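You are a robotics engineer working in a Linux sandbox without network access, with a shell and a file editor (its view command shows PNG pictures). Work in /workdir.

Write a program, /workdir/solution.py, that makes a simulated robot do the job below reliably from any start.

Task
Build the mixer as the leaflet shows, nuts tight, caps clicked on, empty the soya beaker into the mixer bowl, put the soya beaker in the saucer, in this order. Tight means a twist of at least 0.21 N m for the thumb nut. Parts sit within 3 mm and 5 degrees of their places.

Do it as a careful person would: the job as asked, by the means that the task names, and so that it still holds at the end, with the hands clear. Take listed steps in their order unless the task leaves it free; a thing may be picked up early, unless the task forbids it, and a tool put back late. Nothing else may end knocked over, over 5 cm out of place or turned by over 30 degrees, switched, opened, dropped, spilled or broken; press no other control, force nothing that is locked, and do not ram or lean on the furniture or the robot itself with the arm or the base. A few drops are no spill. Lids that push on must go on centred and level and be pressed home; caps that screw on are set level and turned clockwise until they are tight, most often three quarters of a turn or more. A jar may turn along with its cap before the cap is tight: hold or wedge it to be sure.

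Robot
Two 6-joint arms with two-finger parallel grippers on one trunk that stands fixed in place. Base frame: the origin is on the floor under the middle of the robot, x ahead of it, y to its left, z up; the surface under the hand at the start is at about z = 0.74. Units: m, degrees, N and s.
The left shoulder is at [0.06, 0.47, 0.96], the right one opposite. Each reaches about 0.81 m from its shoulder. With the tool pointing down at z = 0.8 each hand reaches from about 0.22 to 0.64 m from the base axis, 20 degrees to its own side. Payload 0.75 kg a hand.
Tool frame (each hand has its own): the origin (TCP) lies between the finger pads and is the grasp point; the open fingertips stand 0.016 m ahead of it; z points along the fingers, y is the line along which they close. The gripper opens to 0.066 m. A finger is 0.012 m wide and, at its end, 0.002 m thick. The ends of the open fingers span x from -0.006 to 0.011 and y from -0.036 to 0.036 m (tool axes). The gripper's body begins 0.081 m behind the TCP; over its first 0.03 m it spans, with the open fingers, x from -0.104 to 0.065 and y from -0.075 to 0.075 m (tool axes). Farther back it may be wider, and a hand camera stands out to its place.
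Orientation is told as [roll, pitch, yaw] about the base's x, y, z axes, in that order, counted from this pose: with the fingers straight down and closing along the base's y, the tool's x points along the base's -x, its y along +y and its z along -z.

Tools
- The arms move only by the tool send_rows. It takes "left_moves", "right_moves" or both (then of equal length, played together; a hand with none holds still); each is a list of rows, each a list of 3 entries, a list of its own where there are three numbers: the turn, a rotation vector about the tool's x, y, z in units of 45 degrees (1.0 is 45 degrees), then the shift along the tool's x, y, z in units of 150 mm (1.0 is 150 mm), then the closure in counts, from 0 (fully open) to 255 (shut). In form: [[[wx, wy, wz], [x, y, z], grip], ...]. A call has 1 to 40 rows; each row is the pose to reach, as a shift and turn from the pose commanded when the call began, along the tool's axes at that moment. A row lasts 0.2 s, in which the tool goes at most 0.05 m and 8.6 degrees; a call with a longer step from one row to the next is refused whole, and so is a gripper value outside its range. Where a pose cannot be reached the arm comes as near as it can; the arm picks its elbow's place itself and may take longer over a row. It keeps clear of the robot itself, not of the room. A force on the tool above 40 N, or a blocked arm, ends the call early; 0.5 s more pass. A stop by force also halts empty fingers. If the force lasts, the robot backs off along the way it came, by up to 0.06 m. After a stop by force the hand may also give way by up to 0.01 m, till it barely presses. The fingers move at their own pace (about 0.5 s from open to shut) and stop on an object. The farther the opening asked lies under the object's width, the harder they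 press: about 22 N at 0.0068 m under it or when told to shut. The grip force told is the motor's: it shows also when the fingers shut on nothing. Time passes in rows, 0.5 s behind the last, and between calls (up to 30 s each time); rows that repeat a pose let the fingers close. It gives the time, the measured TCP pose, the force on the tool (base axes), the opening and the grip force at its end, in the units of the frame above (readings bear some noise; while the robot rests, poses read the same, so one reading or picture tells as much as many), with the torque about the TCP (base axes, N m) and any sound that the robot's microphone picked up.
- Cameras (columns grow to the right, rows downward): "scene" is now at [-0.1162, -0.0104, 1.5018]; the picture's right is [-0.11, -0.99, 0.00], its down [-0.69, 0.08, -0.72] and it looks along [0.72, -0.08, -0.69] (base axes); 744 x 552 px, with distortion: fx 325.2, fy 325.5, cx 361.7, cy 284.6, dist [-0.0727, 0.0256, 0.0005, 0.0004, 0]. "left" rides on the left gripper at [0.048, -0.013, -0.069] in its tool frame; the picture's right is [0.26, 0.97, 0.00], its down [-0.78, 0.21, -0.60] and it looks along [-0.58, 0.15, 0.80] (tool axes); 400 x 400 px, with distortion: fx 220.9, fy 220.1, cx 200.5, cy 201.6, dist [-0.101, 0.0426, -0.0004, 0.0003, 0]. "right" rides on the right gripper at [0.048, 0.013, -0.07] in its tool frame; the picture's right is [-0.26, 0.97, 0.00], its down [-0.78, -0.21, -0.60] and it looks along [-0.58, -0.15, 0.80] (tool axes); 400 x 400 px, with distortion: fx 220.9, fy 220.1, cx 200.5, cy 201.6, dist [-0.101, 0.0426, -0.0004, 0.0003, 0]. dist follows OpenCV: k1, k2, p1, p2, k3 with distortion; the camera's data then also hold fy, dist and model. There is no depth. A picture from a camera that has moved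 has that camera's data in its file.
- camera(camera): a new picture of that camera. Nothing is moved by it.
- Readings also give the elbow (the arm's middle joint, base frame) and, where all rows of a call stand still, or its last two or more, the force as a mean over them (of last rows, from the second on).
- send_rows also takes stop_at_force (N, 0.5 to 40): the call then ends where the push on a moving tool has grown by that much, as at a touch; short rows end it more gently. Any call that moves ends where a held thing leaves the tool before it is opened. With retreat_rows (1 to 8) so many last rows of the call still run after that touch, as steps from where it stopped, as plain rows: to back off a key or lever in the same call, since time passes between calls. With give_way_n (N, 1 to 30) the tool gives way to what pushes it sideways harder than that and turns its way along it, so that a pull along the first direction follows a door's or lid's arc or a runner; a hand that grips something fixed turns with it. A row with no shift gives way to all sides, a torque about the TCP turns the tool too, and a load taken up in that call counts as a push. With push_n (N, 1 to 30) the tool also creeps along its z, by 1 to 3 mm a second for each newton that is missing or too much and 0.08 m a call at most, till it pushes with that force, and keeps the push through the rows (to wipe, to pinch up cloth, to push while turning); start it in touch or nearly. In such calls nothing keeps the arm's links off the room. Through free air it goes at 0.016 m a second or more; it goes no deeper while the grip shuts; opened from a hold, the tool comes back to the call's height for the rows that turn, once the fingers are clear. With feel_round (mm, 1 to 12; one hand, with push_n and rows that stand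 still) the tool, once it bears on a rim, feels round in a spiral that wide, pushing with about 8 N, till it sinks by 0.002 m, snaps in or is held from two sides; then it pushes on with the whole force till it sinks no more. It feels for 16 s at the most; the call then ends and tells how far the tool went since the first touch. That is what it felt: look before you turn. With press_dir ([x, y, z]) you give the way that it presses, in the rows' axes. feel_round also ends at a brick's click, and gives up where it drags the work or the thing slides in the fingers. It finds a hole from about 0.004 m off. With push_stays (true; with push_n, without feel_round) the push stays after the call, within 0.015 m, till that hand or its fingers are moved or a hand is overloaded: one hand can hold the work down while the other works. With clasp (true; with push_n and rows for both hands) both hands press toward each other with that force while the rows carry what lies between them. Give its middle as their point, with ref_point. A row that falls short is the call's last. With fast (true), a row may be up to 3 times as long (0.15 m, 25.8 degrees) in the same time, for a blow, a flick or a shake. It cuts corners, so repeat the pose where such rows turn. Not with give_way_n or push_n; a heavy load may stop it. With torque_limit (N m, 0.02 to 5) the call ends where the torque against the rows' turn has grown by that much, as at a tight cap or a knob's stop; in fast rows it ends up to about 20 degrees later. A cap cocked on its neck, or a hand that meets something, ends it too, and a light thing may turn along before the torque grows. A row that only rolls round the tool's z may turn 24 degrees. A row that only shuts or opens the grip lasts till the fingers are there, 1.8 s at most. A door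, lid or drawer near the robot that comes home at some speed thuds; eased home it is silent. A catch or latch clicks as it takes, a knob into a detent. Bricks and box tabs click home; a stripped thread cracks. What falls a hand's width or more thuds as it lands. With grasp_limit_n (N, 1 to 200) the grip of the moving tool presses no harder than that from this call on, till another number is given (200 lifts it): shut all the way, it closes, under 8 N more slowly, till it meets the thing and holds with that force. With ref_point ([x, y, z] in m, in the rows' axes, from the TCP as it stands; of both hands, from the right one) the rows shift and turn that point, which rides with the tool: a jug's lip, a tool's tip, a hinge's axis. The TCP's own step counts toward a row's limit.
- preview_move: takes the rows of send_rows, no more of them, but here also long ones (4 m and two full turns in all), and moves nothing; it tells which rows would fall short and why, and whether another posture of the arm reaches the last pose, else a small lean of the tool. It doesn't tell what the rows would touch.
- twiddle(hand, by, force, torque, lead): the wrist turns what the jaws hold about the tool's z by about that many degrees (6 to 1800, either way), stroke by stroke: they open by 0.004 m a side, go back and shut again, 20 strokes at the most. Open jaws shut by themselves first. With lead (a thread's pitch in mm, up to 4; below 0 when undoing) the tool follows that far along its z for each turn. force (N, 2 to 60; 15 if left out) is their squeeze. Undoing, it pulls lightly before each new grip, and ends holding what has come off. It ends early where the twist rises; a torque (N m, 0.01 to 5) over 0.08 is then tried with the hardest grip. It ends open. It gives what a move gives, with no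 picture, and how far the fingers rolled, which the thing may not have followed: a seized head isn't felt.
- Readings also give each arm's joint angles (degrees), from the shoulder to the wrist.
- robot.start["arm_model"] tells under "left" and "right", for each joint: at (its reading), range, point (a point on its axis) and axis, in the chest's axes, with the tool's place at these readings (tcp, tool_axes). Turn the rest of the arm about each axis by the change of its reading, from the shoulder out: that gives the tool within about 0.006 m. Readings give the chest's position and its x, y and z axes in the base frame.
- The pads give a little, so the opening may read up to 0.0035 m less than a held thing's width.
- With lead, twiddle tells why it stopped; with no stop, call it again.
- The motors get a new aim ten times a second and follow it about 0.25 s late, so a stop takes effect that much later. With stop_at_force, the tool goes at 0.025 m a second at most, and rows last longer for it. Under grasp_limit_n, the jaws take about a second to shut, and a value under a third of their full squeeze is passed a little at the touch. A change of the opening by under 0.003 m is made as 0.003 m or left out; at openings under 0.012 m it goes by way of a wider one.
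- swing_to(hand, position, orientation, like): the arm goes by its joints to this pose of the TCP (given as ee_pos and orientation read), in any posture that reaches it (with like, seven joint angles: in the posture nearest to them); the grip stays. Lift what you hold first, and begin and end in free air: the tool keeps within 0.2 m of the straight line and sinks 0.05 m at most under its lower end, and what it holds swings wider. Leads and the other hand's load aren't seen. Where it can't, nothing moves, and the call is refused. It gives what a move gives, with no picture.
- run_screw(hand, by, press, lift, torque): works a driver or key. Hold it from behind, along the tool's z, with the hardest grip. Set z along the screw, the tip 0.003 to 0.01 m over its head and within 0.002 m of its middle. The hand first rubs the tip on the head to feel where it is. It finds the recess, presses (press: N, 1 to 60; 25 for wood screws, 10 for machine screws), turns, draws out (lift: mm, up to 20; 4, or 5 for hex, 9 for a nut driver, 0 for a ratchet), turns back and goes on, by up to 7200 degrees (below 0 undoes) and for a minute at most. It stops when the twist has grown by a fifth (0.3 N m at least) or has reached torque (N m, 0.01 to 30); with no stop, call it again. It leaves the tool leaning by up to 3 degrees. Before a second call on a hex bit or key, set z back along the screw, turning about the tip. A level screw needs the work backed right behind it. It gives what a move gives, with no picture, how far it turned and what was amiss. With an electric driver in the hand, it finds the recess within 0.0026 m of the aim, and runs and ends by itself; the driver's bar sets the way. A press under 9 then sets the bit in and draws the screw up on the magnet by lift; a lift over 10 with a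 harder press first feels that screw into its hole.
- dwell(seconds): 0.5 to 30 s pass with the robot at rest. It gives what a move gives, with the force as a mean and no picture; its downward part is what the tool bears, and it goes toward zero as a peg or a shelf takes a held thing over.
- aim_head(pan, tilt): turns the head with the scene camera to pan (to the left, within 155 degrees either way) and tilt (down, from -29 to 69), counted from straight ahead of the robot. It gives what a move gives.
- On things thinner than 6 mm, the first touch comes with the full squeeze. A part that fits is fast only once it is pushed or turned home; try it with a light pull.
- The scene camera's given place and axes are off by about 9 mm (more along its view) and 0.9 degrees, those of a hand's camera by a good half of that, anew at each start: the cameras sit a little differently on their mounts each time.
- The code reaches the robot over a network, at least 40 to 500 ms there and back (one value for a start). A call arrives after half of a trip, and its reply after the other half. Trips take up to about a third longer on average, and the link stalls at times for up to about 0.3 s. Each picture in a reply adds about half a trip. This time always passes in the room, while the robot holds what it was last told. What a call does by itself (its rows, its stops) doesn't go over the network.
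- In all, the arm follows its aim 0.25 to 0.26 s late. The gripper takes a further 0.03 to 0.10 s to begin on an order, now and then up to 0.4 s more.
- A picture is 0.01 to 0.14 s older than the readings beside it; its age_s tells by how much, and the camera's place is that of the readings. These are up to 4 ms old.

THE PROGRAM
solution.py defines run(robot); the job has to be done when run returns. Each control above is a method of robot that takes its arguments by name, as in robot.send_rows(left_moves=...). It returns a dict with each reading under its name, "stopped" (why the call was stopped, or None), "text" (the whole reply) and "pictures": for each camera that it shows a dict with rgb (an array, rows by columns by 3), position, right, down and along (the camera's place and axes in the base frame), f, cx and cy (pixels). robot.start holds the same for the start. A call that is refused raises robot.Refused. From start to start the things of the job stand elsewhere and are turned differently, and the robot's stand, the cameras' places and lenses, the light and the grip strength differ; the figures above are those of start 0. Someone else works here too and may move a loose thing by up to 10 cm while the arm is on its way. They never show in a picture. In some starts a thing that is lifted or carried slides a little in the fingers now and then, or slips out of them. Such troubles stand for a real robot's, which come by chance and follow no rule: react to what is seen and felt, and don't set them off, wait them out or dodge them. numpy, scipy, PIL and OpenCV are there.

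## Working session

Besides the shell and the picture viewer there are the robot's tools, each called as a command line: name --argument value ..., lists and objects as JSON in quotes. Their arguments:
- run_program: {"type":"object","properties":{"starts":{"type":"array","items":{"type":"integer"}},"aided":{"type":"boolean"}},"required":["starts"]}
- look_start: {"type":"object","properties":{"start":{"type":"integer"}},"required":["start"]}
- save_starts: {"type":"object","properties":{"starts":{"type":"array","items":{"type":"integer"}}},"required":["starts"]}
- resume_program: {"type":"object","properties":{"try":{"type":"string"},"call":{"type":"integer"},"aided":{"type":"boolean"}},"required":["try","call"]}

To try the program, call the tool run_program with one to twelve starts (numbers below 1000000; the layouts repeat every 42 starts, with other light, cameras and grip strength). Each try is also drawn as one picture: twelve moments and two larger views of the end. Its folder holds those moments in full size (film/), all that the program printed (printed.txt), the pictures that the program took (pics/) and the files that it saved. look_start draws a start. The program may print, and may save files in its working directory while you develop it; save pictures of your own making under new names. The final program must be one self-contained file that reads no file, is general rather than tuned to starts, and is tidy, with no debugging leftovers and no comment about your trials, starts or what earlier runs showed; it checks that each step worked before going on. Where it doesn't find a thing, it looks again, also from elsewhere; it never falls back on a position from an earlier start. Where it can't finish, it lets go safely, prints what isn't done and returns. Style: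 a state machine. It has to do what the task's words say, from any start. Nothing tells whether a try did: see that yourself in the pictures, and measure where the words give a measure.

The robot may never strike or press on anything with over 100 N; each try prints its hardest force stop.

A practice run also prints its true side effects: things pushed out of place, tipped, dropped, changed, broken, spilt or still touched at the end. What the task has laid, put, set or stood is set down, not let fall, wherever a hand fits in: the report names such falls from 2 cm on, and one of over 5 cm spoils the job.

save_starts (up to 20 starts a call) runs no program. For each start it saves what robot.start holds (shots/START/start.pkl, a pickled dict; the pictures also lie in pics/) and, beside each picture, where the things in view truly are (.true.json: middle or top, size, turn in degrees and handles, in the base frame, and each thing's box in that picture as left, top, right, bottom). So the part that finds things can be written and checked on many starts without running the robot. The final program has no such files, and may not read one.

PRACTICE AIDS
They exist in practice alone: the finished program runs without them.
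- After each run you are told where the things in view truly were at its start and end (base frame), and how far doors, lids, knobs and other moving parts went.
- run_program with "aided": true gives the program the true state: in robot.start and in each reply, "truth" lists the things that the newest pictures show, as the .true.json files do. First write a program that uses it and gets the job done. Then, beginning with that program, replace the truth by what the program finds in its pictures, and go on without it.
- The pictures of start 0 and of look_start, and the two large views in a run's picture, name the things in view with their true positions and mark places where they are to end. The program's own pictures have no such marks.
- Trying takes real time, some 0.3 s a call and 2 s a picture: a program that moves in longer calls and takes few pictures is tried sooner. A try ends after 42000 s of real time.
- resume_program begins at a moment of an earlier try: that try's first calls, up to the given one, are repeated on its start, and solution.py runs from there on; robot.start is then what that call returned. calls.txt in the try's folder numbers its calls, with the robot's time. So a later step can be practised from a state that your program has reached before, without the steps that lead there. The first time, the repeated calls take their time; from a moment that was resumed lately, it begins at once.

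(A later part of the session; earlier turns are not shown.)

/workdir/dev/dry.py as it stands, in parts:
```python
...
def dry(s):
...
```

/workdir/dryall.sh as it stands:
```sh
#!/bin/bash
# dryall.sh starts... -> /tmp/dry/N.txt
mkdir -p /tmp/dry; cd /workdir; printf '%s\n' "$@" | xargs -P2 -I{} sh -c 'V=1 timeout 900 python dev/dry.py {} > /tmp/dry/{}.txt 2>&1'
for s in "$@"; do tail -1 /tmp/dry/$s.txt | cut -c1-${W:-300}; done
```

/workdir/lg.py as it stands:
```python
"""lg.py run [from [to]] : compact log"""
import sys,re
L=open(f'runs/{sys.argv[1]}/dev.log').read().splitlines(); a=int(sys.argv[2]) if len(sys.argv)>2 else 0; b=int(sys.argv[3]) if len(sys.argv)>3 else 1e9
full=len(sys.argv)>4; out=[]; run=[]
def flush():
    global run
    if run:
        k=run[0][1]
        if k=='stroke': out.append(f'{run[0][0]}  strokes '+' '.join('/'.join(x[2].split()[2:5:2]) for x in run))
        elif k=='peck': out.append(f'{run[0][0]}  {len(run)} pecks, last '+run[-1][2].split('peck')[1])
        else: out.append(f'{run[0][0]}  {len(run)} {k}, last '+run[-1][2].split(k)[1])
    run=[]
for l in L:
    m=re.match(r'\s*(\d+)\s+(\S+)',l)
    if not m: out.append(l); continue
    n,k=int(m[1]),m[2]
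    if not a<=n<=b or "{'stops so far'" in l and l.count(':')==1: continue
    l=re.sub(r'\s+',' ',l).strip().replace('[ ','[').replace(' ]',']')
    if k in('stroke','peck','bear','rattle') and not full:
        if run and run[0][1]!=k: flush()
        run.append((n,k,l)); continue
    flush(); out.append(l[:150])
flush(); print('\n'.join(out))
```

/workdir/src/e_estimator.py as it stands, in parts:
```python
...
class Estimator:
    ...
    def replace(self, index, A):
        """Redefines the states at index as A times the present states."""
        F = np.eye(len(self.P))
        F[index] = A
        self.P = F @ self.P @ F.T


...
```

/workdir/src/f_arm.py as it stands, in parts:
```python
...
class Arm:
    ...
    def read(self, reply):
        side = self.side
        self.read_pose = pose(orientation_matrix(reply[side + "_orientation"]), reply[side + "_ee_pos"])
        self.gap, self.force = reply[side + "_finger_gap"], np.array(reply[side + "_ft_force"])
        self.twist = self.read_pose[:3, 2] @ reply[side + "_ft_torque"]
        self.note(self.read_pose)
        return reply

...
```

```bash
cd /workdir && grep -n "SETBACK\|Setback" /tmp/dry/20.txt | head; grep -n "stroke\|twist" /tmp/dry/20.txt | head -40; tail -30 /tmp/dry/22.txt | cut -c1-220; cat dev/dry.py | head -120
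```

```text
    bridge:r1.1>(560,-432) !
22 FAIL13 t14 mem 149 rows 489 [ 535  -78 -107] pulls 0 moves 0  walk_stand/stage_any: the crank cap can't be moved
"""dry run of the planning on true layouts: python dev/dry.py starts..."""
exec(open('/workdir/dev/lib.py').read())
import traceback
norm_=norm
def norm(v,axis=None): return norm_(v) if axis is None else np.linalg.norm(v,axis=axis)
def true_pose(t,cap_turn=-np.pi/2):
    k=KINDS[NAMES[t['name']]]; R=rot_z(t['yaw']*DEG)
    if t['tilt']>60: R=rot_z(t['yaw']*DEG+cap_turn)@rot_y(round(t['tilt']/90)*90*DEG)
    return resting_pose(k.shape,R,np.array(t['centre'][:2]),t['foot_top_z'][0])
LOG=[]; STOP='finish'; MAXFAIL=int(os.environ.get('F',3)); VERBOSE=bool(os.environ.get('V'))
def fake_send(self,commands,**o):
    self.rows=getattr(self,'rows',0)+len(self.rows_for(commands))+3
    self.command=commands[-1].copy(); self.q=self.command+self.play(self.command)[0]; self.stopped=None
    self.gap=self.OPENING*(1-self.grip/255)
    if self.grip==255: self.gap=self.closing
    if 'torque_limit' in o: self.stopped='torque'; self.q[5]-=1; self.command[5]-=1
    self.twist=-.45; self.clicked=True; return {}
Arm.send=fake_send
Arm.learn_play=lambda *a:None
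def fake_wake(self):
    self.q=self.inverse(self.home); self.command=self.q.copy(); self.camera=CAM[self.side]; self.closing=.026
Hand.wake=fake_wake
def fake_look(self,*w,**k):
    self.view=V0; self.seen={t:True for t in w}; self.looks=getattr(self,'looks',0)+1; return True
Hand.look=fake_look
_take=Hand.take
def take(self,thing,grasp):
    self.closing=grasp.pinch.width; _take(self,thing,grasp)
Hand.take=take
_lg=Hand.let_go
def lg(self): _lg(self); self.closing=.026
Hand.let_go=lg
_pull=pull
def pull(hand,stand,drag,grasp):
    hand.closing=.008; _pull(hand,stand,drag,grasp); hand.closing=.026; LOG.append('pull%s%d%s'%(hand.side[0],drag.turn/DEG,'c'*bool(drag.creep)))
Arm.bear=lambda self,q,f,p:self.ramp(q-self.play(q)[0],2,2)
_dip=Arm.dip
Arm.dip=lambda self,point,depth:_dip(self,point,min(depth,.006))
def fwi(self): self.hand.move(self.goal(self.seat.entry)); return True
def wd(self): assert norm(self.place[:2])<0.02; self.hand.move(self.goal(0)); return True
Fitting.find_way_in=fwi; Fitting.work_down=wd
_flg=Fitting.let_go
def flg(F):
    assert norm(F.place)<0.02,('let go far from seat',F.place)
    return _flg(F)
Fitting.let_go=flg
def make_out(thing,views): thing.known=thing.examined=True; return True
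def shows_beans(*a): return False
def measure_table(*a): pass
def find(thing,views,enough=0,most=0):
    T=TRUE.get(thing)
    if T is None: return False
    thing.reset(thing.estimator,T,variances(1,1)); thing.known=True; return True
_pick=pick_up
def pick_up(thing,plan):
    LOG.append('%s:%s%.1f'%(thing.name.replace(' ','_'),plan.hand.side[0],plan.cost)); _pick(thing,plan)
_drag=drag
def drag(thing,plan):
    LOG.append('drag_%s_%s%.0f'%(thing.name,plan.hand.side[0],1e3*norm((plan.target-thing.pose)[:2,3]))); _drag(thing,plan); TRUE[thing]=plan.target
_sd=set_down
def set_down(hand,target,*a):
    LOG[-1]+='>(%d,%d)'%tuple(target[:2,3]*1e3); t=hand.held; _sd(hand,target,*a); TRUE[t]=t.pose
_travel=Hand.travel
def travel(self,goal):
    try: _travel(self,goal)
    except Setback:
        if os.environ.get('R'):
            ob=self.world.obstacles(); out=''
            for h in np.arange(min(self.pose[2,3],goal[2,3]),1.16,.05):
                u,d=self.way_up(ob,self.pose,h),self.way_up(ob,goal,h); a=u and d and list(self.level_ways(self.tool_at(u[-1]),self.tool_at(d[-1])) if self.held and self.held.kind.vessel else self.joint_ways(u[-1],d[-1]))
                out+=' '+'u'*(not u)+'d'*(not d)+('' if not(u and d) else 'a' if not a else '%.0f'%(1e3*max(min(self.clearance(ob,self.tool_at(q)) for q in w) for w in a)))
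            print('  route',self.held and self.held.name,(self.q/DEG).round(),'%.0f'%(1e3*self.clearance(ob,self.pose)),self.pose[:3,3],'->',(self.readings_for(goal)/DEG).round(),'%.0f'%(1e3*self.clearance(ob,goal)),goal[:3,3],out)
        raise
Hand.travel=travel
PX=float(os.environ.get('X',0)); RNG=np.random.default_rng([int(os.environ.get('SEED',0)),*map(ord,sys.argv[-1])])
def chance(f=1): return RNG.random()<PX*f
def scatter(thing,R,far):
    W=thing.world; rm=W.room_map(thing)
    for k in range(400):
        xy=thing.middle[:2]+RNG.uniform(-1,1,2)*(far*.7+k*.0005); T=resting_pose(thing.shape,R,xy,TABLE_Z); P=apply(T,thing.shape.cloud)[:,:2]
        if read_map(rm,P).min()>.006 and min(norm(xy-h[:2]) for h in (np.array([.06,.47]),np.array([.06,-.47])))<.66 and xy[0]>.27: return T
    return TRUE[thing]
_lift=Hand.lift
def lift(self,h):
    _lift(self,h); t=self.held
    if t and t.name!='beaker' and chance():
        R=rot_z(RNG.uniform(0,6.3))@(rot_y(RNG.choice([0,90,180] if t.name in('nut','bush','shaft cap') else [90])*DEG) if t.kind.topples else np.eye(3))
        if not t.kind.topples: R=rot_z(RNG.uniform(-.3,.3))@settled(t,t.pose)[:3,:3]
        TRUE[t]=scatter(t,R,.04); self.gap=self.closing=0; LOG.append('SLIP%d'%round(np.arccos(np.clip(R[2,2],-1,1))/DEG))
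Hand.lift=lift
_reach=reach_for
def reach_for(thing,plan):
    if thing.loose and thing.name!='sleeve' and chance(.6):
        plan.hand.set_grip(plan.opening); plan.hand.travel(backed(thing.pose@plan.grasp.entry,plan.back))
        TRUE[thing]=scatter(thing,settled(thing,thing.pose)[:3,:3],.1); thing.known=False; LOG.append('MOVED'); raise Setback('moved')
    _reach(thing,plan)
def fwi(self,entry,depth=0):
    self.hand.move(self.goal(entry))
    if chance(): LOG.append('NOWAYIN'); return False
    return True
def wd(self):
    if chance(.6): LOG.append('STUCK'); self.hand.move(self.goal(min(self.seat.proud*2+8*MM,2*self.seat.entry))); return False
    self.hand.move(self.goal(0)); return True
if PX: Fitting.find_way_in=fwi; Fitting.work_down=wd
def end_evidence(*a): return 0
V0=__import__('types').SimpleNamespace(pose=np.eye(4))
def draw(job,poses=None,title=''):
    im=np.full((300,490,3),255,np.uint8); px=lambda p:np.round(np.c_[(.50-p[:,1])*400,(.90-p[:,0])*400]).astype(np.int32)
    for h in job.hands:
        for r in(.195,.57): cv2.circle(im,tuple(px(h.shoulder[None])[0].tolist()),int(r*400),(200,200,200))
    W=job.world; cv2.rectangle(im,*map(tuple,px(W.table).tolist()),(255,200,200)); cv2.line(im,*map(tuple,px(np.array([[.178,.5],[.178,-.7]])).tolist()),(200,200,200))
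    C={'green':(0,140,0),'red':(0,0,255),'brass':(0,170,220),'orange':(0,120,255),'blue':(255,0,0),'wood':(30,70,130),'steel':(130,130,130),'white':(220,0,220),'black':(0,0,0)}
    for t in W.things:
        T=poses[t] if poses else t.pose
        cv2.polylines(im,[cv2.convexHull(px(apply(T,t.shape.cloud)))],True,C[t.kind.material])
        if t.name=='stand':
            for p in px(apply(T,np.array([[.125,0,0],[-.125,0,0]]))): cv2.circle(im,tuple(p.tolist()),2,(0,0,0))
    cv2.putText(im,title,(5,18),0,.6,(0,0,0),2); return im
def setup_ck(a):
    global CAM,TRUE
```

```bash
cd /workdir && python - <<'E'
s=open('dev/dry.py').read()
s=s.replace("""    self.command=commands[-1].copy(); self.q=self.command""","""    if 'torque_limit' in o:
        self.strokes=getattr(self,'strokes',0)+1
        if self.strokes%10>7: commands=commands[:1]
        else: o={}
    self.command=commands[-1].copy(); self.q=self.command""")
s=s.replace("self.stopped='torque'; self.q[5]-=1; self.command[5]-=1","self.stopped='torque'")
open('dev/dry.py','w').write(s)
E
sed -n 120,170p dev/dry.py | cut -c1-260; F=3 ./dryall.sh 20 22; cat /tmp/dry/22.txt | cut -c1-250
```

```text
        if t.name=='stand':
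            for p in px(apply(T,np.array([[.125,0,0],[-.125,0,0]]))): cv2.circle(im,tuple(p.tolist()),2,(0,0,0))
    cv2.putText(im,title,(5,18),0,.6,(0,0,0),2); return im
def setup_ck(a):
    global CAM,TRUE
    run,n=a.split(':'); sh={**{n:k.shape for n,k in KINDS.items()},'PEG':PEG,'MIXER':MIXER,'ER':ELBOW_ROOM}
    class Rb:
        class Refused(Exception): pass
    rb=Rb()
    class U(pickle.Unpickler):
        def persistent_load(s,i): return rb if i=='robot' else None if i=='pic' else sh[i[2:]] if i[0]=='s' else globals().get(i[2:],dict)
    job=U(open(f'/tmp/dry/{n}.pkl' if run=='d' else f'/workdir/runs/{run}/ck/{int(n):04d}.pkl','rb')).load()[1]; TRUE={t:t.pose for t in job.world.things}; LOG.clear(); job.__dict__.setdefault('poured',False); job.__dict__.setdefault('pourings',Counter())
    for h in job.hands: h.closing=.026; h.rows=0
    if run=='d': job.stagings.clear()
    for t in job.world.things: t.confine(); t.__dict__.setdefault('stubborn',0)
    return job,job.choose
def setup(s):
    global CAM,TRUE
    st=pickle.load(open(f'/workdir/shots/{s}/start.pkl','rb'))
    class Rb:
        start=st
        class Refused(Exception): pass
        def camera(s,camera): return st
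    job=Job(Rb()); W=job.world; CAM={h.side:Camera(h) for h in job.hands}; TRUE={}; TILT={}; LOG.clear()
    L=layout(s)
    for t in L:
        if t['name'] in NAMES:
            c=[x for x in W.all(NAMES[t['name']]) if x not in TRUE]
            if c: TRUE[c[0]]=true_pose(t)
            if c and 5<t['tilt']%90<85: TILT[c[0]]=t
    x,y,a=json.load(open('/workdir/dev/leaflets.json'))[str(s)]; TRUE[W['leaflet']]=pose(rot_z(a*.3),[x,y,TABLE_Z])
    for x,t in TILT.items():
        c=np.array(t['centre']); o=min((W['bridge'],W['board']),key=lambda o:norm(apply(TRUE[o],o.shape.cloud)-c,axis=1).min() if o in TRUE else 9); P=apply(TRUE[o],o.shape.cloud); d=unit((c-P[norm(P-c,axis=1).argmin()])*[1,1,0])
        if t['tilt']<60: R=rot_z(heading(d))@rot_y(t['tilt']*DEG)
        else:
            R=TRUE[x][:3,:3]; a=heading(R[:,2]); R=rot_z(a+np.pi*(R[:,2]@d<0))@rot_y(t['tilt']*DEG)
        TRUE[x]=resting_pose(x.shape,R,c[:2],TABLE_Z)
    if W['board'] not in TRUE:
        a,b=[TRUE[x][:3,3] for x in W.all('sleeve')]; TRUE[W['board']]=pose(rot_z(np.pi/2),[(a[0]+b[0])/2-.02,(a[1]+b[1])/2-.05,TABLE_Z])
    for x in W.things:
        if x not in TRUE: print('   missing',x.name); TRUE[x]=pose(p=[.55,-.55,TABLE_Z])
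    W.table[0]=[min(.29,min(apply(T,x.shape.corners)[:,0].min() for x,T in TRUE.items())-.02),min(-.64,min(T[1,3] for T in TRUE.values())-.05)]; W.wall=W.table[0,1]-.033
    J=float(os.environ.get('J',0))
    if J:
        g=RNG.normal(0,.005*J,2)
        for x in W.things: TRUE[x]=nudged(TRUE[x],np.r_[g+RNG.normal(0,.001*J,2),0,0,0,RNG.normal(0,.01*J)])
        W.table[0]+=g+RNG.normal(0,.004*J,2); W.wall=W.table[0,1]-.033
        for h in job.hands: h.errors[:6]=RNG.normal(0,1,6)*np.radians([.7,.25,.35,2.2,1.5,2.3])*J
    return job,job.wake
def dry(s):
    job,state=setup_ck(s) if ':' in s else setup(int(s)); t0=time.process_time(); job.fail=[]
20 OK t71 mem 173 rows 7330 [ 456 -133  131] pulls 7 moves 5 ['beaker:l5.9>(374,171)']
22 OK t51 mem 174 rows 6637 [ 416 -117  -49] pulls 4 moves 3 ['beaker:l4.9>(303,137)'] walk_stand/stage_any: the crank cap can't be moved
    bridge:r1.1>(560,-432) ! pullr11 crank_cap:r1.8>(356,-240) pulll17 pullr-11 pullr41 bowl:l0.2 paddle:r0.0 sleeve:r0.0 sleeve:r0.0 bridge:r0.0 bush:r0.2 nut:r0.3 nut:r0.2 crank:r0.4 crank_cap:r0.1 shaft_cap:r0.2 beaker:l4.9>(303,137) beaker:l0.1>(
22 OK t51 mem 174 rows 6637 [ 416 -117  -49] pulls 4 moves 3 ['beaker:l4.9>(303,137)'] walk_stand/stage_any: the crank cap can't be moved
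```

run_program --starts '[188,190,191,192,193,196]' --aided true

```text
start 188: the program ran to its end; ended at 3184 s after 1412 calls; force stops 4, the hardest at 40 N; side effects: none; picture: runs/084_start188/film.png
truly, at the start (base frame, m): mixer stand middle [0.579, 0.01, 0.808], turned -168.0 degrees; mixer bowl middle [0.548, 0.29, 0.776], turned 98.0 degrees; mixer paddle middle [0.654, -0.308, 0.807], turned -158.0 degrees; mixer bridge middle [0.343, -0.023, 0.745], turned 95.0 degrees; long sleeve middle [0.412, -0.307, 0.795], turned -98.0 degrees; long sleeve middle [0.404, -0.367, 0.795], turned -98.0 degrees; shaft bush middle [0.628, -0.426, 0.75], turned 16.0 degrees; mixer crank middle [0.635, -0.514, 0.757], turned -13.0 degrees; thumb nut middle [0.488, -0.315, 0.747], turned -156.0 degrees; thumb nut middle [0.464, -0.15, 0.747], turned -83.0 degrees; shaft cap middle [0.605, -0.135, 0.748], turned 131.0 degrees; crank cap middle [0.484, -0.424, 0.751], turned 89.0 degrees; soya beaker middle [0.374, 0.17, 0.783], turned -93.0 degrees; saucer top [0.369, 0.324, 0.744], turned -68.0 degrees; saucer middle [0.369, 0.324, 0.746], turned -68.0 degrees; peg board middle [0.374, -0.377, 0.753], turned -98.0 degrees
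truly, at the end (base frame, m): mixer stand middle [0.437, -0.134, 0.808], turned 125.0 degrees; mixer bowl middle [0.436, -0.134, 0.79], turned 128.0 degrees; mixer paddle middle [0.436, -0.135, 0.825], turned -146.0 degrees; mixer bridge middle [0.437, -0.134, 0.854], turned 125.0 degrees; long sleeve middle [0.366, -0.032, 0.801], turned -63.0 degrees; long sleeve middle [0.509, -0.237, 0.801], turned -94.0 degrees; shaft bush middle [0.436, -0.135, 0.859], turned 45.0 degrees; mixer crank middle [0.455, -0.164, 0.885], turned -56.0 degrees; thumb nut middle [0.366, -0.032, 0.866], turned 153.0 degrees; thumb nut middle [0.509, -0.237, 0.866], turned -160.0 degrees; shaft cap middle [0.436, -0.136, 0.89], turned 75.0 degrees; crank cap middle [0.475, -0.194, 0.898], turned 134.0 degrees; soya beaker middle [0.367, 0.319, 0.787], turned -75.0 degrees; saucer top [0.369, 0.324, 0.744], turned -68.0 degrees; peg board middle [0.372, -0.379, 0.753], turned -98.0 degrees; saucer middle [0.369, 0.324, 0.746], turned -68.0 degrees
The job is done.

start 190: the program ran to its end; ended at 2985 s after 1362 calls; force stops 0; side effects: none; picture: runs/084_start190/film.png
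truly, at the start (base frame, m): mixer stand middle [0.535, -0.078, 0.808], turned -107.0 degrees; mixer bowl middle [0.574, 0.249, 0.776], turned 28.0 degrees; mixer paddle middle [0.569, -0.326, 0.807], turned 83.0 degrees; mixer bridge middle [0.339, -0.094, 0.745], turned -90.0 degrees; long sleeve middle [0.388, -0.335, 0.795], turned -90.0 degrees; long sleeve middle [0.388, -0.395, 0.795], turned -90.0 degrees; shaft bush middle [0.498, -0.454, 0.75], turned -60.0 degrees; mixer crank middle [0.5, -0.557, 0.757], turned -34.0 degrees; thumb nut middle [0.395, -0.562, 0.747], turned -149.0 degrees; thumb nut middle [0.276, -0.549, 0.747], turned 134.0 degrees; shaft cap middle [0.436, -0.402, 0.748], turned -155.0 degrees; crank cap middle [0.451, -0.274, 0.751], turned -166.0 degrees; soya beaker middle [0.303, 0.137, 0.783], turned 111.0 degrees; saucer top [0.387, 0.268, 0.744], turned 94.0 degrees; saucer middle [0.387, 0.268, 0.746], turned 94.0 degrees; peg board middle [0.36, -0.41, 0.753], turned -90.0 degrees
truly, at the end (base frame, m): mixer stand middle [0.403, -0.139, 0.808], turned -46.0 degrees; mixer bowl middle [0.404, -0.138, 0.79], turned -35.0 degrees; mixer paddle middle [0.403, -0.14, 0.825], turned 134.0 degrees; mixer bridge middle [0.403, -0.139, 0.854], turned -46.0 degrees; long sleeve middle [0.49, -0.229, 0.801], turned -81.0 degrees; long sleeve middle [0.316, -0.05, 0.801], turned -53.0 degrees; shaft bush middle [0.403, -0.14, 0.859], turned -43.0 degrees; mixer crank middle [0.427, -0.166, 0.885], turned -46.0 degrees; thumb nut middle [0.49, -0.229, 0.866], turned -118.0 degrees; thumb nut middle [0.316, -0.05, 0.866], turned 173.0 degrees; shaft cap middle [0.403, -0.141, 0.89], turned -127.0 degrees; crank cap middle [0.452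, -0.191, 0.898], turned 99.0 degrees; soya beaker middle [0.389, 0.266, 0.787], turned 133.0 degrees; saucer top [0.387, 0.268, 0.744], turned 94.0 degrees; peg board middle [0.359, -0.411, 0.753], turned -90.0 degrees; saucer middle [0.387, 0.268, 0.746], turned 94.0 degrees
The job is done.

start 191: the program ran to its end; ended at 2990 s after 1358 calls; force stops 0; side effects: none; picture: runs/084_start191/film.png
truly, at the start (base frame, m): mixer stand middle [0.522, -0.071, 0.808], turned -78.0 degrees; mixer bowl middle [0.538, 0.262, 0.776], turned 5.0 degrees; mixer paddle middle [0.618, -0.351, 0.807], turned -95.0 degrees; mixer bridge middle [0.322, -0.111, 0.745], turned -98.0 degrees; long sleeve middle [0.349, -0.376, 0.795], turned -84.0 degrees; long sleeve middle [0.355, -0.436, 0.795], turned -84.0 degrees; shaft bush middle [0.602, -0.476, 0.75], turned -43.0 degrees; mixer crank middle [0.581, -0.571, 0.757], turned 111.0 degrees; thumb nut middle [0.382, -0.526, 0.755], turned 139.0 degrees; thumb nut middle [0.525, -0.482, 0.747], turned -49.0 degrees; shaft cap middle [0.314, -0.445, 0.756], turned 10.0 degrees; crank cap middle [0.44, -0.3, 0.751], turned -92.0 degrees; soya beaker middle [0.324, 0.127, 0.783], turned 22.0 degrees; saucer top [0.359, 0.269, 0.744], turned -100.0 degrees; saucer middle [0.359, 0.269, 0.746], turned -100.0 degrees; peg board middle [0.328, -0.453, 0.753], turned -84.0 degrees
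truly, at the end (base frame, m): mixer stand middle [0.424, -0.1, 0.808], turned -44.0 degrees; mixer bowl middle [0.425, -0.099, 0.79], turned -86.0 degrees; mixer paddle middle [0.424, -0.099, 0.825], turned -42.0 degrees; mixer bridge middle [0.424, -0.1, 0.854], turned -44.0 degrees; long sleeve middle [0.515, -0.187, 0.801], turned -69.0 degrees; long sleeve middle [0.334, -0.014, 0.801], turned -28.0 degrees; shaft bush middle [0.424, -0.099, 0.859], turned -10.0 degrees; mixer crank middle [0.397, -0.075, 0.883], turned 138.0 degrees; thumb nut middle [0.334, -0.014, 0.866], turned 151.0 degrees; thumb nut middle [0.515, -0.186, 0.866], turned -34.0 degrees; shaft cap middle [0.431, -0.135, 0.767], turned -105.0 degrees; crank cap middle [0.37, -0.051, 0.892], turned -40.0 degrees; soya beaker middle [0.324, 0.127, 0.783], turned 22.0 degrees; saucer top [0.359, 0.269, 0.744], turned -100.0 degrees; peg board middle [0.328, -0.453, 0.753], turned -84.0 degrees; saucer middle [0.359, 0.269, 0.746], turned -100.0 degrees
Not done: fit the shaft cap, empty the beaker, put the beaker in the saucer

start 192: the program ran to its end; ended at 3128 s after 1285 calls; force stops 0; side effects: none; picture: runs/084_start192/film.png
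truly, at the start (base frame, m): mixer stand middle [0.524, -0.061, 0.808], turned -84.0 degrees; mixer bowl middle [0.616, 0.305, 0.776], turned -124.0 degrees; mixer paddle middle [0.554, -0.299, 0.807], turned -92.0 degrees; mixer bridge middle [0.356, -0.058, 0.745], turned -82.0 degrees; long sleeve middle [0.41, -0.267, 0.795], turned -87.0 degrees; long sleeve middle [0.414, -0.326, 0.795], turned -87.0 degrees; shaft bush middle [0.364, -0.543, 0.75], turned -81.0 degrees; mixer crank middle [0.502, -0.478, 0.757], turned 97.0 degrees; thumb nut middle [0.668, -0.303, 0.747], turned -51.0 degrees; thumb nut middle [0.63, -0.479, 0.747], turned -7.0 degrees; shaft cap middle [0.322, -0.172, 0.748], turned -42.0 degrees; crank cap middle [0.434, -0.528, 0.751], turned -17.0 degrees; soya beaker middle [0.374, 0.157, 0.783], turned -143.0 degrees; saucer top [0.377, 0.333, 0.744], turned -125.0 degrees; saucer middle [0.377, 0.333, 0.746], turned -125.0 degrees; peg board middle [0.387, -0.343, 0.753], turned -87.0 degrees
truly, at the end (base frame, m): mixer stand middle [0.451, -0.126, 0.808], turned -49.0 degrees; mixer bowl middle [0.451, -0.125, 0.79], turned 133.0 degrees; mixer paddle middle [0.452, -0.125, 0.825], turned -46.0 degrees; mixer bridge middle [0.451, -0.125, 0.854], turned -49.0 degrees; long sleeve middle [0.534, -0.22, 0.801], turned -101.0 degrees; long sleeve middle [0.369, -0.033, 0.801], turned -41.0 degrees; shaft bush middle [0.452, -0.125, 0.859], turned 2.0 degrees; mixer crank middle [0.428, -0.101, 0.885], turned 134.0 degrees; thumb nut middle [0.534, -0.22, 0.866], turned -173.0 degrees; thumb nut middle [0.368, -0.032, 0.866], turned 4.0 degrees; shaft cap middle [0.452, -0.126, 0.889], turned -63.0 degrees; crank cap middle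 [0.403, -0.076, 0.899], turned -53.0 degrees; soya beaker middle [0.377, 0.332, 0.787], turned -117.0 degrees; saucer top [0.377, 0.333, 0.744], turned -125.0 degrees; saucer middle [0.377, 0.333, 0.746], turned -125.0 degrees; peg board middle [0.384, -0.344, 0.753], turned -86.0 degrees
The job is done.

start 193: the program ran to its end; ended at 1777 s after 875 calls; force stops 0; side effects: none; picture: runs/084_start193/film.png
truly, at the start (base frame, m): mixer stand middle [0.505, -0.025, 0.808], turned -70.0 degrees; mixer bowl middle [0.48, 0.353, 0.776], turned -18.0 degrees; mixer paddle middle [0.569, -0.286, 0.807], turned 0.0 degrees; mixer bridge middle [0.282, -0.05, 0.745], turned -71.0 degrees; long sleeve middle [0.357, -0.336, 0.795], turned -110.0 degrees; long sleeve middle [0.336, -0.392, 0.795], turned -110.0 degrees; shaft bush middle [0.426, -0.28, 0.75], turned -166.0 degrees; mixer crank middle [0.585, -0.394, 0.757], turned -26.0 degrees; thumb nut middle [0.267, 0.067, 0.749], turned -75.0 degrees; thumb nut middle [0.321, -0.479, 0.755], turned -176.0 degrees; shaft cap middle [0.49, -0.479, 0.748], turned 175.0 degrees; crank cap middle [0.681, -0.419, 0.751], turned -169.0 degrees; soya beaker middle [0.339, 0.146, 0.783], turned -4.0 degrees; saucer top [0.288, 0.29, 0.744], turned -87.0 degrees; saucer middle [0.288, 0.29, 0.746], turned -87.0 degrees; peg board middle [0.304, -0.397, 0.753], turned -110.0 degrees
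truly, at the end (base frame, m): mixer stand middle [0.413, -0.109, 0.808], turned -39.0 degrees; mixer bowl middle [0.414, -0.108, 0.79], turned -27.0 degrees; mixer paddle middle [0.413, -0.109, 0.825], turned 51.0 degrees; mixer bridge middle [0.413, -0.108, 0.854], turned -38.0 degrees; long sleeve middle [0.51, -0.186, 0.801], turned -106.0 degrees; long sleeve middle [0.315, -0.031, 0.801], turned -64.0 degrees; shaft bush middle [0.412, -0.109, 0.859], turned -156.0 degrees; mixer crank middle [0.439, -0.131, 0.885], turned -39.0 degrees; thumb nut middle [0.51, -0.187, 0.866], turned -131.0 degrees; thumb nut middle [0.315, -0.031, 0.866], turned 161.0 degrees; shaft cap middle [0.412, -0.11, 0.89], turned -150.0 degrees; crank cap middle [0.466, -0.154, 0.898], turned 144.0 degrees; soya beaker middle [0.29, 0.29, 0.787], turned 13.0 degrees; saucer top [0.288, 0.29, 0.744], turned -87.0 degrees; peg board middle [0.303, -0.397, 0.753], turned -110.0 degrees; saucer middle [0.288, 0.29, 0.746], turned -87.0 degrees
The job is done.

start 196: the program ran to its end; ended at 1948 s after 963 calls; force stops 0; side effects: none; picture: runs/084_start196/film.png
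truly, at the start (base frame, m): mixer stand middle [0.549, -0.065, 0.808], turned -90.0 degrees; mixer bowl middle [0.553, 0.279, 0.776], turned -57.0 degrees; mixer paddle middle [0.534, -0.381, 0.807], turned -6.0 degrees; mixer bridge middle [0.283, -0.023, 0.745], turned 92.0 degrees; long sleeve middle [0.387, -0.326, 0.795], turned -77.0 degrees; long sleeve middle [0.4, -0.385, 0.795], turned -77.0 degrees; shaft bush middle [0.643, -0.541, 0.75], turned 154.0 degrees; mixer crank middle [0.341, -0.59, 0.757], turned -130.0 degrees; thumb nut middle [0.409, -0.128, 0.747], turned 144.0 degrees; thumb nut middle [0.327, -0.245, 0.747], turned -113.0 degrees; shaft cap middle [0.358, -0.076, 0.748], turned -24.0 degrees; crank cap middle [0.631, -0.462, 0.751], turned 108.0 degrees; soya beaker middle [0.374, 0.002, 0.783], turned 94.0 degrees; saucer top [0.334, 0.196, 0.744], turned -93.0 degrees; saucer middle [0.334, 0.196, 0.746], turned -93.0 degrees
truly, at the end (base frame, m): mixer stand middle [0.405, -0.127, 0.808], turned -43.0 degrees; mixer bowl middle [0.405, -0.128, 0.79], turned -151.0 degrees; mixer paddle middle [0.404, -0.128, 0.825], turned 46.0 degrees; mixer bridge middle [0.405, -0.128, 0.854], turned 137.0 degrees; long sleeve middle [0.496, -0.212, 0.801], turned -79.0 degrees; long sleeve middle [0.313, -0.042, 0.801], turned -33.0 degrees; shaft bush middle [0.405, -0.128, 0.859], turned 166.0 degrees; mixer crank middle [0.429, -0.152, 0.885], turned -45.0 degrees; thumb nut middle [0.497, -0.212, 0.866], turned 128.0 degrees; thumb nut middle [0.313, -0.043, 0.866], turned -151.0 degrees; shaft cap middle [0.405, -0.128, 0.889], turned -36.0 degrees; crank cap middle [0.454, -0.178, 0.898], turned 138.0 degrees; soya beaker middle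 [0.337, 0.194, 0.787], turned 111.0 degrees; saucer top [0.334, 0.196, 0.744], turned -93.0 degrees; peg board middle [0.375, -0.406, 0.753], turned -77.0 degrees; saucer middle [0.334, 0.196, 0.746], turned -93.0 degrees
The job is done.
```

```bash
cd /workdir; grep "SETBACK\|setbacks\|!!\|Error\|hardest" runs/084_start*/dev.log | cut -c15-210
```

```text
188/dev.log:   57    !! row 27 (right hand): the held thing left the tool; the commanded pose is now th
188/dev.log:   57 SETBACK the bridge slipped out of the fingers walk_stand/stage_any/stage/set_down/travel/check
188/dev.log:  330    !! row 4 (left hand): the force on the tool passed its limit at 40 N (the readings
188/dev.log:  332    !! row 3 (left hand): the force on the tool passed its limit at 40 N (the readings
188/dev.log:  334    !! row 6 (left hand): the force on the tool passed its limit at 40 N (the readings
188/dev.log:  400    !! row 4 (left hand): the force on the tool passed its limit at 40 N (the readings
188/dev.log:  993 SETBACK the nut does not find its way in fit
188/dev.log: 1412 stand [ 438.5 -129.2  -54.7] t 3184 setbacks 2 mem 317
190/dev.log:   62 SETBACK the crank cap can't be moved walk_stand/stage_any
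190/dev.log:  130    !! row 4 (left hand): the held thing left the tool; the commanded pose is now the 
190/dev.log:  293 SETBACK the bowl is not home check_seat
190/dev.log:  326 SETBACK the bowl is not home check_seat
190/dev.log: 1362 stand [ 415.  -140.7  134.3] t 2984 setbacks 3 mem 326
191/dev.log:   43 SETBACK the bridge is not where it was seen walk_stand/stage_any/stage/pick_up/take_hold/reach_for/confirm
191/dev.log:  110    !! row 4 (left hand): the arm was blocked; the commanded pose is now the measured 
191/dev.log:  645 SETBACK the fingers are held up at the crank fetch/pick_up/take_hold/reach_for
191/dev.log:  917 SETBACK the crank cap did not click press_cap
191/dev.log: 1136 SETBACK the shaft cap does not find its way in fit
191/dev.log: 1238 SETBACK the shaft cap does not show in its place check_seat
191/dev.log: 1250 SETBACK the shaft cap does not show in its place check_seat
191/dev.log: 1262 SETBACK the shaft cap does not show in its place check_seat
191/dev.log: 1280 SETBACK the shaft cap is not where it was seen fetch/examine
191/dev.log: 1358 stand [ 428.1 -107.4  135.3] t 2990 setbacks 8 mem 354
192/dev.log:   43 SETBACK the bridge is not where it was seen walk_stand/stage_any/stage/pick_up/take_hold/reach_for/confirm
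192/dev.log:  199    !! row 4 (left hand): the arm was blocked; the commanded pose is now the measured 
192/dev.log:  985    !! row 5 (right hand): the held thing left the tool; the commanded pose is now the
192/dev.log:  985 SETBACK the crank slipped out of the fingers fit/approach/travel/check
192/dev.log: 1285 stand [ 453.6 -121.   132.1] t 3128 setbacks 2 mem 309
193/dev.log:   84    !! row 4 (right hand): the held thing left the tool; the commanded pose is now the
193/dev.log:  875 stand [ 412.3 -107.3  141.5] t 1777 setbacks 0 mem 321
196/dev.log:  963 stand [ 406.2 -127.3  136.6] t 1948 setbacks 0 mem 311
```

```bash
cd /workdir && python lg.py 084_start191 620 1360 | cut -c1-200 | head -170
```

```text
627  strokes 10/0.28
630 final twist 0.43 gap 25.1 turned 3
634 == fetch (fit the crank) t 1434
634 pick crank right cost 0.3 lean 0 w 24 [575.2 -583.6 757.] -> [427.4 -105.6 869.3]
645 SETBACK the fingers are held up at the crank fetch/pick_up/take_hold/reach_for
645 == recover (fit the crank) t 1458
648 == fetch (fit the crank) t 1462
648 pick crank right cost 0.6 lean 30 w 24 [575. -583.3 757.1] -> [427.4 -105.7 869.2]
660 gap 23.4 in hand [-0.2 0.6 -0.5] turn [0.5 -0.9 0.]
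660 == fit (fit the crank) t 1483
664 look paddle:None 0.00
666 look paddle:None 0.00
671  1 pecks, last  off [0. 0.] rim 22.0 yaw -0.3 at [0.2 -0.9 23.6]
673 look paddle:None 0.00
678  2 pecks, last  off [1.4 0.] rim 23.7 yaw 0.2 at [-0.8 -1.2 25.9]
686 look paddle:None 0.00
691  2 pecks, last  off [0.7 1.2] rim 24.0 yaw -0.0 at [0.3 -0.9 24.1]
699 look paddle:None 0.00
704  2 pecks, last  off [-0.7 1.2] rim 23.9 yaw -0.1 at [1.8 1.2 24.3]
712 look paddle:None 0.00
717  2 pecks, last  off [0. 0.] rim 24.3 yaw 0.3 at [-0.4 0.4 24.5]
725 look paddle:None 0.00
730  2 pecks, last  off [-2.4 0.6] rim 24.2 yaw -0.2 at [1.4 2.7 20.8]
739 look paddle:None 0.00
744  2 pecks, last  off [0.6 2.4] rim 24.1 yaw 0.1 at [0.7 -1.8 25.8]
752 look paddle:None 0.00
758  2 pecks, last  off [2.4 -0.6] rim 24.3 yaw -0.0 at [-2.7 -0.8 25.4]
766 look paddle:None 0.00
771  2 pecks, last  off [-0.6 -2.4] rim 24.5 yaw -0.2 at [-1.4 2.9 24.2]
779 look paddle:None 0.00
784  2 pecks, last  off [-1.1 3.2] rim 24.2 yaw 0.3 at [1.7 -1.8 24.5]
792 look paddle:None 0.00
797  2 pecks, last  off [2.8 -2.] rim 24.7 yaw -0.3 at [-3.8 -0.6 26.8]
805 look paddle:None 0.00
810  2 pecks, last  off [-3.4 0.] rim 24.9 yaw -0.2 at [1.9 1.6 22.3]
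819 look paddle:None 0.00
824  2 pecks, last  off [2.8 2.] rim 24.9 yaw 0.4 at [-1.5 -2.3 26.4]
832 look paddle:None 0.00
837  2 pecks, last  off [-1.1 -3.2] rim 25.4 yaw 0.1 at [-2.4 3.9 21.]
852 let go at [-0.6 0.1 0.2] seen True [-0.3 -0. 0.8]
852 == check_seat (fit the crank) t 1874
856 == fetch (fit the crank cap) t 1882
856 pick crank cap right cost 1.7 lean 38 w 21 [438.8 -308.3 750.8] -> [378.3 -57.2 874.2]
868 gap 21.1 in hand [0.2 0.2 0.3] turn [0.4 -1.7 0.6]
868 == fit (fit the crank cap) t 1906
879  3 pecks, last  off [1.4 0.] rim 21.8 yaw -0.0 at [0.4 -1.2 7.3]
895 let go at [0.4 -1.7 3.4] seen True [-0.4 -0.3 -0.5]
895 == check_seat (fit the crank cap) t 1962
899 == press_cap (fit the crank cap) t 1971
911  3 bear, last  [-0. -0. -10.] at [368.2 -58.6 912.8] read [-1.3 -2.2 5.5] gap 4.0
917 SETBACK the crank cap did not click press_cap
917 == recover (fit the crank cap) t 2004
920 == press_cap (fit the crank cap) t 2010
932  3 bear, last  [-0. -0. -10.] at [370.6 -56.3 912.6] read [5.7 7.4 14.4] gap 4.0
935 ++ {'heard': 'snap'}
935  1 bear, last  [-0. -0. -13.] at [371.1 -56.6 911.7] read [1.3 0.6 15.4] gap 3.8
939 == fetch (fit the shaft cap) t 2042
944 make_out shaft cap True 0.74 axis [0. 0. 10.]
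944 pick shaft cap right cost 0.4 lean 15 w 18 [309.8 -450.9 756.] -> [428.3 -106. 881.]
956 gap 16.3 in hand [-1.4 0.5 1.6] turn [-0.5 -0.9 -0.1]
956 == fit (fit the shaft cap) t 2078
967  27 pecks, last  off [-2.8 2.] rim 14.2 yaw -0.0 at [2.4 -0.6 17.3]
1136 SETBACK the shaft cap does not find its way in fit
1136 == recover (fit the shaft cap) t 2443
1149 == fetch (fit the shaft cap) t 2469
1154 make_out shaft cap True 1.00 axis [0. 0. 10.]
1154 pick shaft cap right cost 0.8 lean 15 w 18 [476.1 -528.1 748.1] -> [428.1 -106.1 881.1]
1166 gap 16.3 in hand [-0.1 0.5 1.] turn [-0.3 -0.6 -0.]
1166 == fit (fit the shaft cap) t 2502
1175  8 pecks, last  off [-0.7 1.2] rim 13.9 yaw 0.0 at [-11.1 -1.6 9.6]
1226 ++ {'heard': 'thud'}
1228 look shaft cap:False 0.64
1228 let go at [-16.7 -4.6 7.4] seen False [0. 0. 3.7]
1228 == check_seat (fit the shaft cap) t 2628
1232 look shaft cap:False 0.63
1235 look shaft cap:False 0.45
1238 look shaft cap:False 0.50
1238 SETBACK the shaft cap does not show in its place check_seat
1238 == recover (fit the shaft cap) t 2652
1241 == check_seat (fit the shaft cap) t 2659
1244 look shaft cap:False 0.53
1247 look shaft cap:False 0.38
1250 look shaft cap:False 0.55
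1250 SETBACK the shaft cap does not show in its place check_seat
1250 == recover (fit the shaft cap) t 2679
1253 == check_seat (fit the shaft cap) t 2685
1256 look shaft cap:False 0.44
1259 look shaft cap:False 0.73
1262 look shaft cap:False 0.60
1262 SETBACK the shaft cap does not show in its place check_seat
1262 == recover (fit the shaft cap) t 2705
1265 == seek (fit the shaft cap) t 2712
1269 find_caught shaft cap False 0.20 [-1.5 -3.4 1.9]
1275 find shaft cap True 0.71 [517.4 -196.4 761.]
1275 == fetch (fit the shaft cap) t 2736
1280 make_out shaft cap False 0.87 axis [-9.9 -1.1 -0.]
1280 SETBACK the shaft cap is not where it was seen fetch/examine
1280 == recover (fit the shaft cap) t 2761
1283 == seek (fit the shaft cap) t 2767
1287 find_caught shaft cap False 0.24 [-2.7 -1. 8.1]
1293 find shaft cap False 0.74 [518.2 -197. 760.]
1293 == seek (fit the shaft cap) t 2792
1293 == survey (fit the shaft cap) t 2792
1309 look beaker:False 0.33
1315 find shaft cap False 0.49 [518.2 -197. 760.]
1315 == seek (fit the shaft cap) t 2855
1315 == survey (fit the shaft cap) t 2855
1330 look sleeve:False 0.35
1336 find shaft cap False 0.73 [340.6 -19. 761.]
1336 == seek (fit the shaft cap) t 2917
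1336 == survey (fit the shaft cap) t 2917
1357 find shaft cap False 0.34 [340.6 -19. 761.]
1357 == give_up (fit the shaft cap) t 2978
1358 stand [428.1 -107.4 135.3] t 2990 setbacks 8 mem 354
```

```bash
cd /workdir && S=1 python tr.py 084_start191 660 860 "crank:paddle" "paddle:stand" | cut -c1-250; S=2 python tr.py 084_start191 956 1240 "shaft_cap:paddle" "paddle:stand" | cut -c1-250
```

```text
660 | crank* [149.4 -477.0 -33.7] tilt[1.0 0.4] yaw113 T[157.0 -472.0 -34.0] t1 y114 | paddle [0.4 0.8 15.0] tilt[-0.1 0.5] yaw135 T[1.0 1.0 17.0] t0 y-44 C
662 | crank* [-45.7 38.1 112.7] tilt[-1.5 -0.6] yaw137 T[-47.0 38.0 113.0] t2 y138 | paddle [0.6 0.7 15.1] tilt[0.0 0.4] yaw135 T[1.0 1.0 17.0] t0 y-44 BSBBPC
664 | crank* [-23.2 26.1 108.7] tilt[-0.7 -0.6] yaw136 T[-24.0 26.0 109.0] t1 y137 | paddle [0.6 0.7 15.1] tilt[0.0 0.4] yaw135 T[1.0 1.0 17.0] t0 y-44 BSBC
666 | crank* [-22.5 27.0 98.2] tilt[-0.2 -0.9] yaw136 T[-23.0 27.0 98.0] t1 y137 | paddle [0.6 0.7 15.1] tilt[0.0 0.4] yaw135 T[1.0 1.0 17.0] t0 y-44 BSBC
673 | crank* [-21.6 28.6 95.4] tilt[-0.1 -0.9] yaw135 T[-23.0 29.0 96.0] t1 y136 | paddle [0.6 0.7 15.1] tilt[0.0 0.4] yaw135 T[1.0 1.0 17.0] t0 y-44 BSBC
686 | crank* [-22.0 27.3 96.9] tilt[-0.4 -0.4] yaw136 T[-23.0 27.0 97.0] t2 y137 | paddle [0.6 0.7 15.1] tilt[0.0 0.4] yaw135 T[1.0 1.0 17.0] t0 y-44 BSBC
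699 | crank* [-22.1 28.7 92.4] tilt[-0.5 -0.5] yaw136 T[-23.0 29.0 93.0] t2 y137 | paddle [0.5 0.7 15.1] tilt[0.0 0.4] yaw135 T[1.0 1.0 17.0] t0 y-44 BSBC
712 | crank* [-25.8 26.9 95.6] tilt[-0.7 -1.2] yaw135 T[-27.0 27.0 96.0] t2 y136 | paddle [0.5 0.7 15.1] tilt[0.0 0.4] yaw135 T[1.0 1.0 17.0] t0 y-44 BSBC
725 | crank* [-22.2 26.8 97.6] tilt[-0.4 -0.9] yaw136 T[-23.0 27.0 98.0] t2 y137 | paddle [0.5 0.7 15.1] tilt[0.0 0.4] yaw135 T[1.0 1.0 17.0] t0 y-44 BSBC
739 | crank* [-25.4 26.6 91.1] tilt[0.4 0.1] yaw135 T[-27.0 27.0 91.0] t2 y136 | paddle [0.5 0.7 15.0] tilt[0.0 0.4] yaw135 T[1.0 1.0 17.0] t0 y-44 BSBC
752 | crank* [-22.4 29.0 95.3] tilt[-0.6 -0.3] yaw135 T[-23.0 29.0 95.0] t2 y137 | paddle [0.5 0.7 15.0] tilt[0.0 0.4] yaw135 T[1.0 1.0 17.0] t0 y-44 BSBC
766 | crank* [-20.4 26.7 98.4] tilt[-1.4 -0.4] yaw135 T[-21.0 27.0 98.0] t3 y137 | paddle [0.5 0.7 15.0] tilt[0.0 0.4] yaw135 T[1.0 1.0 17.0] t0 y-44 BSBC
779 | crank* [-23.7 24.8 96.7] tilt[-0.3 0.1] yaw135 T[-25.0 25.0 97.0] t2 y136 | paddle [0.4 0.7 15.0] tilt[0.0 0.4] yaw135 T[1.0 1.0 17.0] t0 y-44 BSBC
792 | crank* [-22.3 30.2 97.4] tilt[-0.7 -0.4] yaw136 T[-23.0 30.0 97.0] t2 y137 | paddle [0.4 0.7 14.9] tilt[0.0 0.4] yaw135 T[1.0 1.0 17.0] t0 y-44 BSBC
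805 | crank* [-19.5 25.1 101.3] tilt[-0.9 -1.1] yaw135 T[-21.0 25.0 101.0] t2 y136 | paddle [0.4 0.7 14.9] tilt[0.0 0.4] yaw135 T[1.0 1.0 17.0] t0 y-44 BSBC
819 | crank* [-24.4 28.8 94.7] tilt[-0.5 -0.2] yaw135 T[-25.0 29.0 95.0] t2 y137 | paddle [0.4 0.7 14.9] tilt[0.0 0.4] yaw135 T[1.0 1.0 17.0] t0 y-44 BSBC
832 | crank* [-20.4 27.4 102.1] tilt[-0.5 -0.7] yaw136 T[-21.0 27.0 102.0] t2 y137 | paddle [0.4 0.6 14.9] tilt[0.1 0.4] yaw135 T[1.0 1.0 17.0] t0 y-44 BSBC
849 | crank* [-23.4 23.8 61.1] tilt[-0.0 1.4] yaw135 T[-24.0 23.0 60.0] t2 y136 | paddle [0.3 0.6 14.8] tilt[0.0 0.4] yaw135 T[1.0 1.0 17.0] t0 y-44 BSBPC
852 | crank [-24.8 24.6 58.8] tilt[-4.3 3.9] yaw136 T[-26.0 23.0 59.0] t7 y137 | paddle [0.4 0.6 14.7] tilt[0.0 0.5] yaw135 T[1.0 2.0 17.0] t0 y-43 BSBPC
855 | crank [-24.6 24.5 58.7] tilt[-4.8 4.0] yaw136 T[-26.0 23.0 59.0] t7 y137 | paddle [0.4 0.6 14.6] tilt[0.0 0.5] yaw135 T[1.0 2.0 17.0] t0 y-43 BCS
856 | crank [-24.6 24.5 58.3] tilt[-5.0 3.9] yaw136 T[-26.0 23.0 59.0] t7 y137 | paddle [0.5 0.7 15.0] tilt[0.0 0.4] yaw136 T[1.0 2.0 17.0] t0 y-43 BSBPC
859 | crank [-24.6 24.5 58.2] tilt[-5.0 3.9] yaw136 T[-26.0 23.0 59.0] t7 y137 | paddle [0.5 0.6 15.2] tilt[0.0 0.4] yaw135 T[1.0 2.0 17.0] t0 y-43 SBC
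956 | shaft cap* [-120.6 -344.1 -35.9] tilt[-0.1 -1.5] yaw2 T[-114.0 -346.0 -34.0] t0 y11 | paddle [0.3 0.1 15.8] tilt[-0.3 0.8] yaw136 T[1.0 1.0 17.0] t1 y-42 BS
960 | shaft cap* [0.6 4.0 103.8] tilt[-0.3 -1.7] yaw92 T[0.0 3.0 106.0] t2 y103 | paddle [0.0 0.4 15.9] tilt[-0.2 0.8] yaw137 T[1.0 1.0 17.0] t1 y-42 SBBCPS
969 | shaft cap* [-1.3 -0.1 85.9] tilt[-0.8 -0.1] yaw91 T[-2.0 -1.0 89.0] t3 y102 | paddle [-0.2 0.6 16.0] tilt[-0.2 0.8] yaw137 T[1.0 1.0 17.0] t1 y-42 BSCBPS
995 | shaft cap* [-0.2 5.1 86.6] tilt[0.1 -0.5] yaw92 T[-1.0 5.0 89.0] t2 y103 | paddle [-0.3 0.6 16.0] tilt[-0.2 0.8] yaw137 T[1.0 1.0 17.0] t1 y-42 BSCBPS
1021 | shaft cap* [2.4 3.1 90.1] tilt[-0.9 -0.5] yaw92 T[2.0 3.0 93.0] t3 y103 | paddle [-0.3 0.6 16.0] tilt[-0.2 0.8] yaw137 T[1.0 1.0 17.0] t1 y-42 BSBCPS
1047 | shaft cap* [2.6 2.4 89.3] tilt[-1.3 -0.4] yaw91 T[2.0 2.0 92.0] t3 y103 | paddle [-0.3 0.7 15.9] tilt[-0.2 0.7] yaw137 T[1.0 1.0 17.0] t1 y-42 BSBCPS
1073 | shaft cap* [0.0 5.6 87.9] tilt[-0.6 -1.0] yaw92 T[-1.0 5.0 91.0] t3 y103 | paddle [-0.3 0.7 16.0] tilt[-0.3 0.7] yaw137 T[1.0 1.0 17.0] t1 y-42 BSCBPS
1097 | shaft cap* [-1.8 2.2 91.3] tilt[-1.2 0.4] yaw92 T[-2.0 2.0 94.0] t4 y103 | paddle [-0.3 0.7 16.0] tilt[-0.3 0.7] yaw137 T[1.0 1.0 17.0] t1 y-42 BSCBPS
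1123 | shaft cap* [1.1 2.7 93.0] tilt[-1.2 -0.4] yaw92 T[0.0 2.0 96.0] t3 y103 | paddle [-0.3 0.7 15.9] tilt[-0.3 0.7] yaw137 T[1.0 1.0 17.0] t1 y-42 BSCBPS
1139 | shaft cap* [-0.1 6.4 116.4] tilt[-2.2 -2.5] yaw92 T[-1.0 6.0 118.0] t5 y103 | paddle [-0.3 0.7 15.9] tilt[-0.3 0.7] yaw137 T[1.0 1.0 17.0] t1 y-42 SPBS
1149 | shaft cap [47.8 -421.3 -77.7] tilt[-0.0 -0.0] yaw2 T[56.0 -419.0 -77.0] t0 y14 | paddle [-0.3 0.7 15.9] tilt[-0.3 0.7] yaw137 T[1.0 1.0 17.0] t1 y-42 S
1154 | paddle [-0.3 0.7 15.9] tilt[-0.3 0.7] yaw137 T[1.0 1.0 17.0] t1 y-42 
1161 | shaft cap [47.8 -421.3 -77.6] tilt[-0.0 0.0] yaw1 T[56.0 -419.0 -77.0] t0 y14 | paddle [-0.3 0.7 15.9] tilt[-0.3 0.7] yaw137 T[1.0 1.0 17.0] t1 y-42 S
1168 | shaft cap* [-2.9 -0.9 101.1] tilt[-1.9 -0.6] yaw48 T[-3.0 -1.0 102.0] t2 y60 | paddle [-0.2 0.8 15.9] tilt[-0.3 0.7] yaw137 T[1.0 1.0 17.0] t1 y-42 BSBCPS
1177 | shaft cap* [-9.4 -4.0 89.3] tilt[-0.5 0.6] yaw47 T[-10.0 -5.0 90.0] t2 y59 | paddle [-0.2 0.8 15.5] tilt[-0.3 0.7] yaw137 T[1.0 1.0 17.0] t1 y-42 BSBBPS
1203 | shaft cap* [-6.6 -3.4 96.4] tilt[-0.5 0.1] yaw47 T[-8.0 -4.0 97.0] t1 y59 | paddle [-0.2 0.7 14.8] tilt[-0.2 0.6] yaw137 T[1.0 1.0 17.0] t1 y-42 BSBBPS
1228 | shaft cap [-0.2 0.7 67.2] tilt[-0.2 0.6] yaw137 T[7.0 -36.0 -58.0] t90 y-105 | paddle [-0.2 0.7 14.5] tilt[-0.2 0.6] yaw137 T[0.0 1.0 17.0] t1 y-42 BSCPs
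1232 | shaft cap [-0.2 0.5 67.2] tilt[-0.2 0.4] yaw137 T[7.0 -36.0 -58.0] t90 y-105 | paddle [-0.1 0.6 15.1] tilt[-0.2 0.4] yaw137 T[0.0 1.0 17.0] t1 y-42 BCSPs
1235 | shaft cap [-0.4 0.4 67.2] tilt[-0.3 0.3] yaw137 T[7.0 -36.0 -58.0] t90 y-105 | paddle [-0.1 0.6 15.3] tilt[-0.3 0.3] yaw137 T[0.0 1.0 17.0] t1 y-42 BCPs
1238 | shaft cap [-0.4 0.3 67.2] tilt[-0.3 0.2] yaw137 T[7.0 -36.0 -58.0] t90 y-105 | paddle [-0.1 0.6 15.4] tilt[-0.3 0.2] yaw137 T[0.0 1.0 17.0] t1 y-42 CCBPs
```

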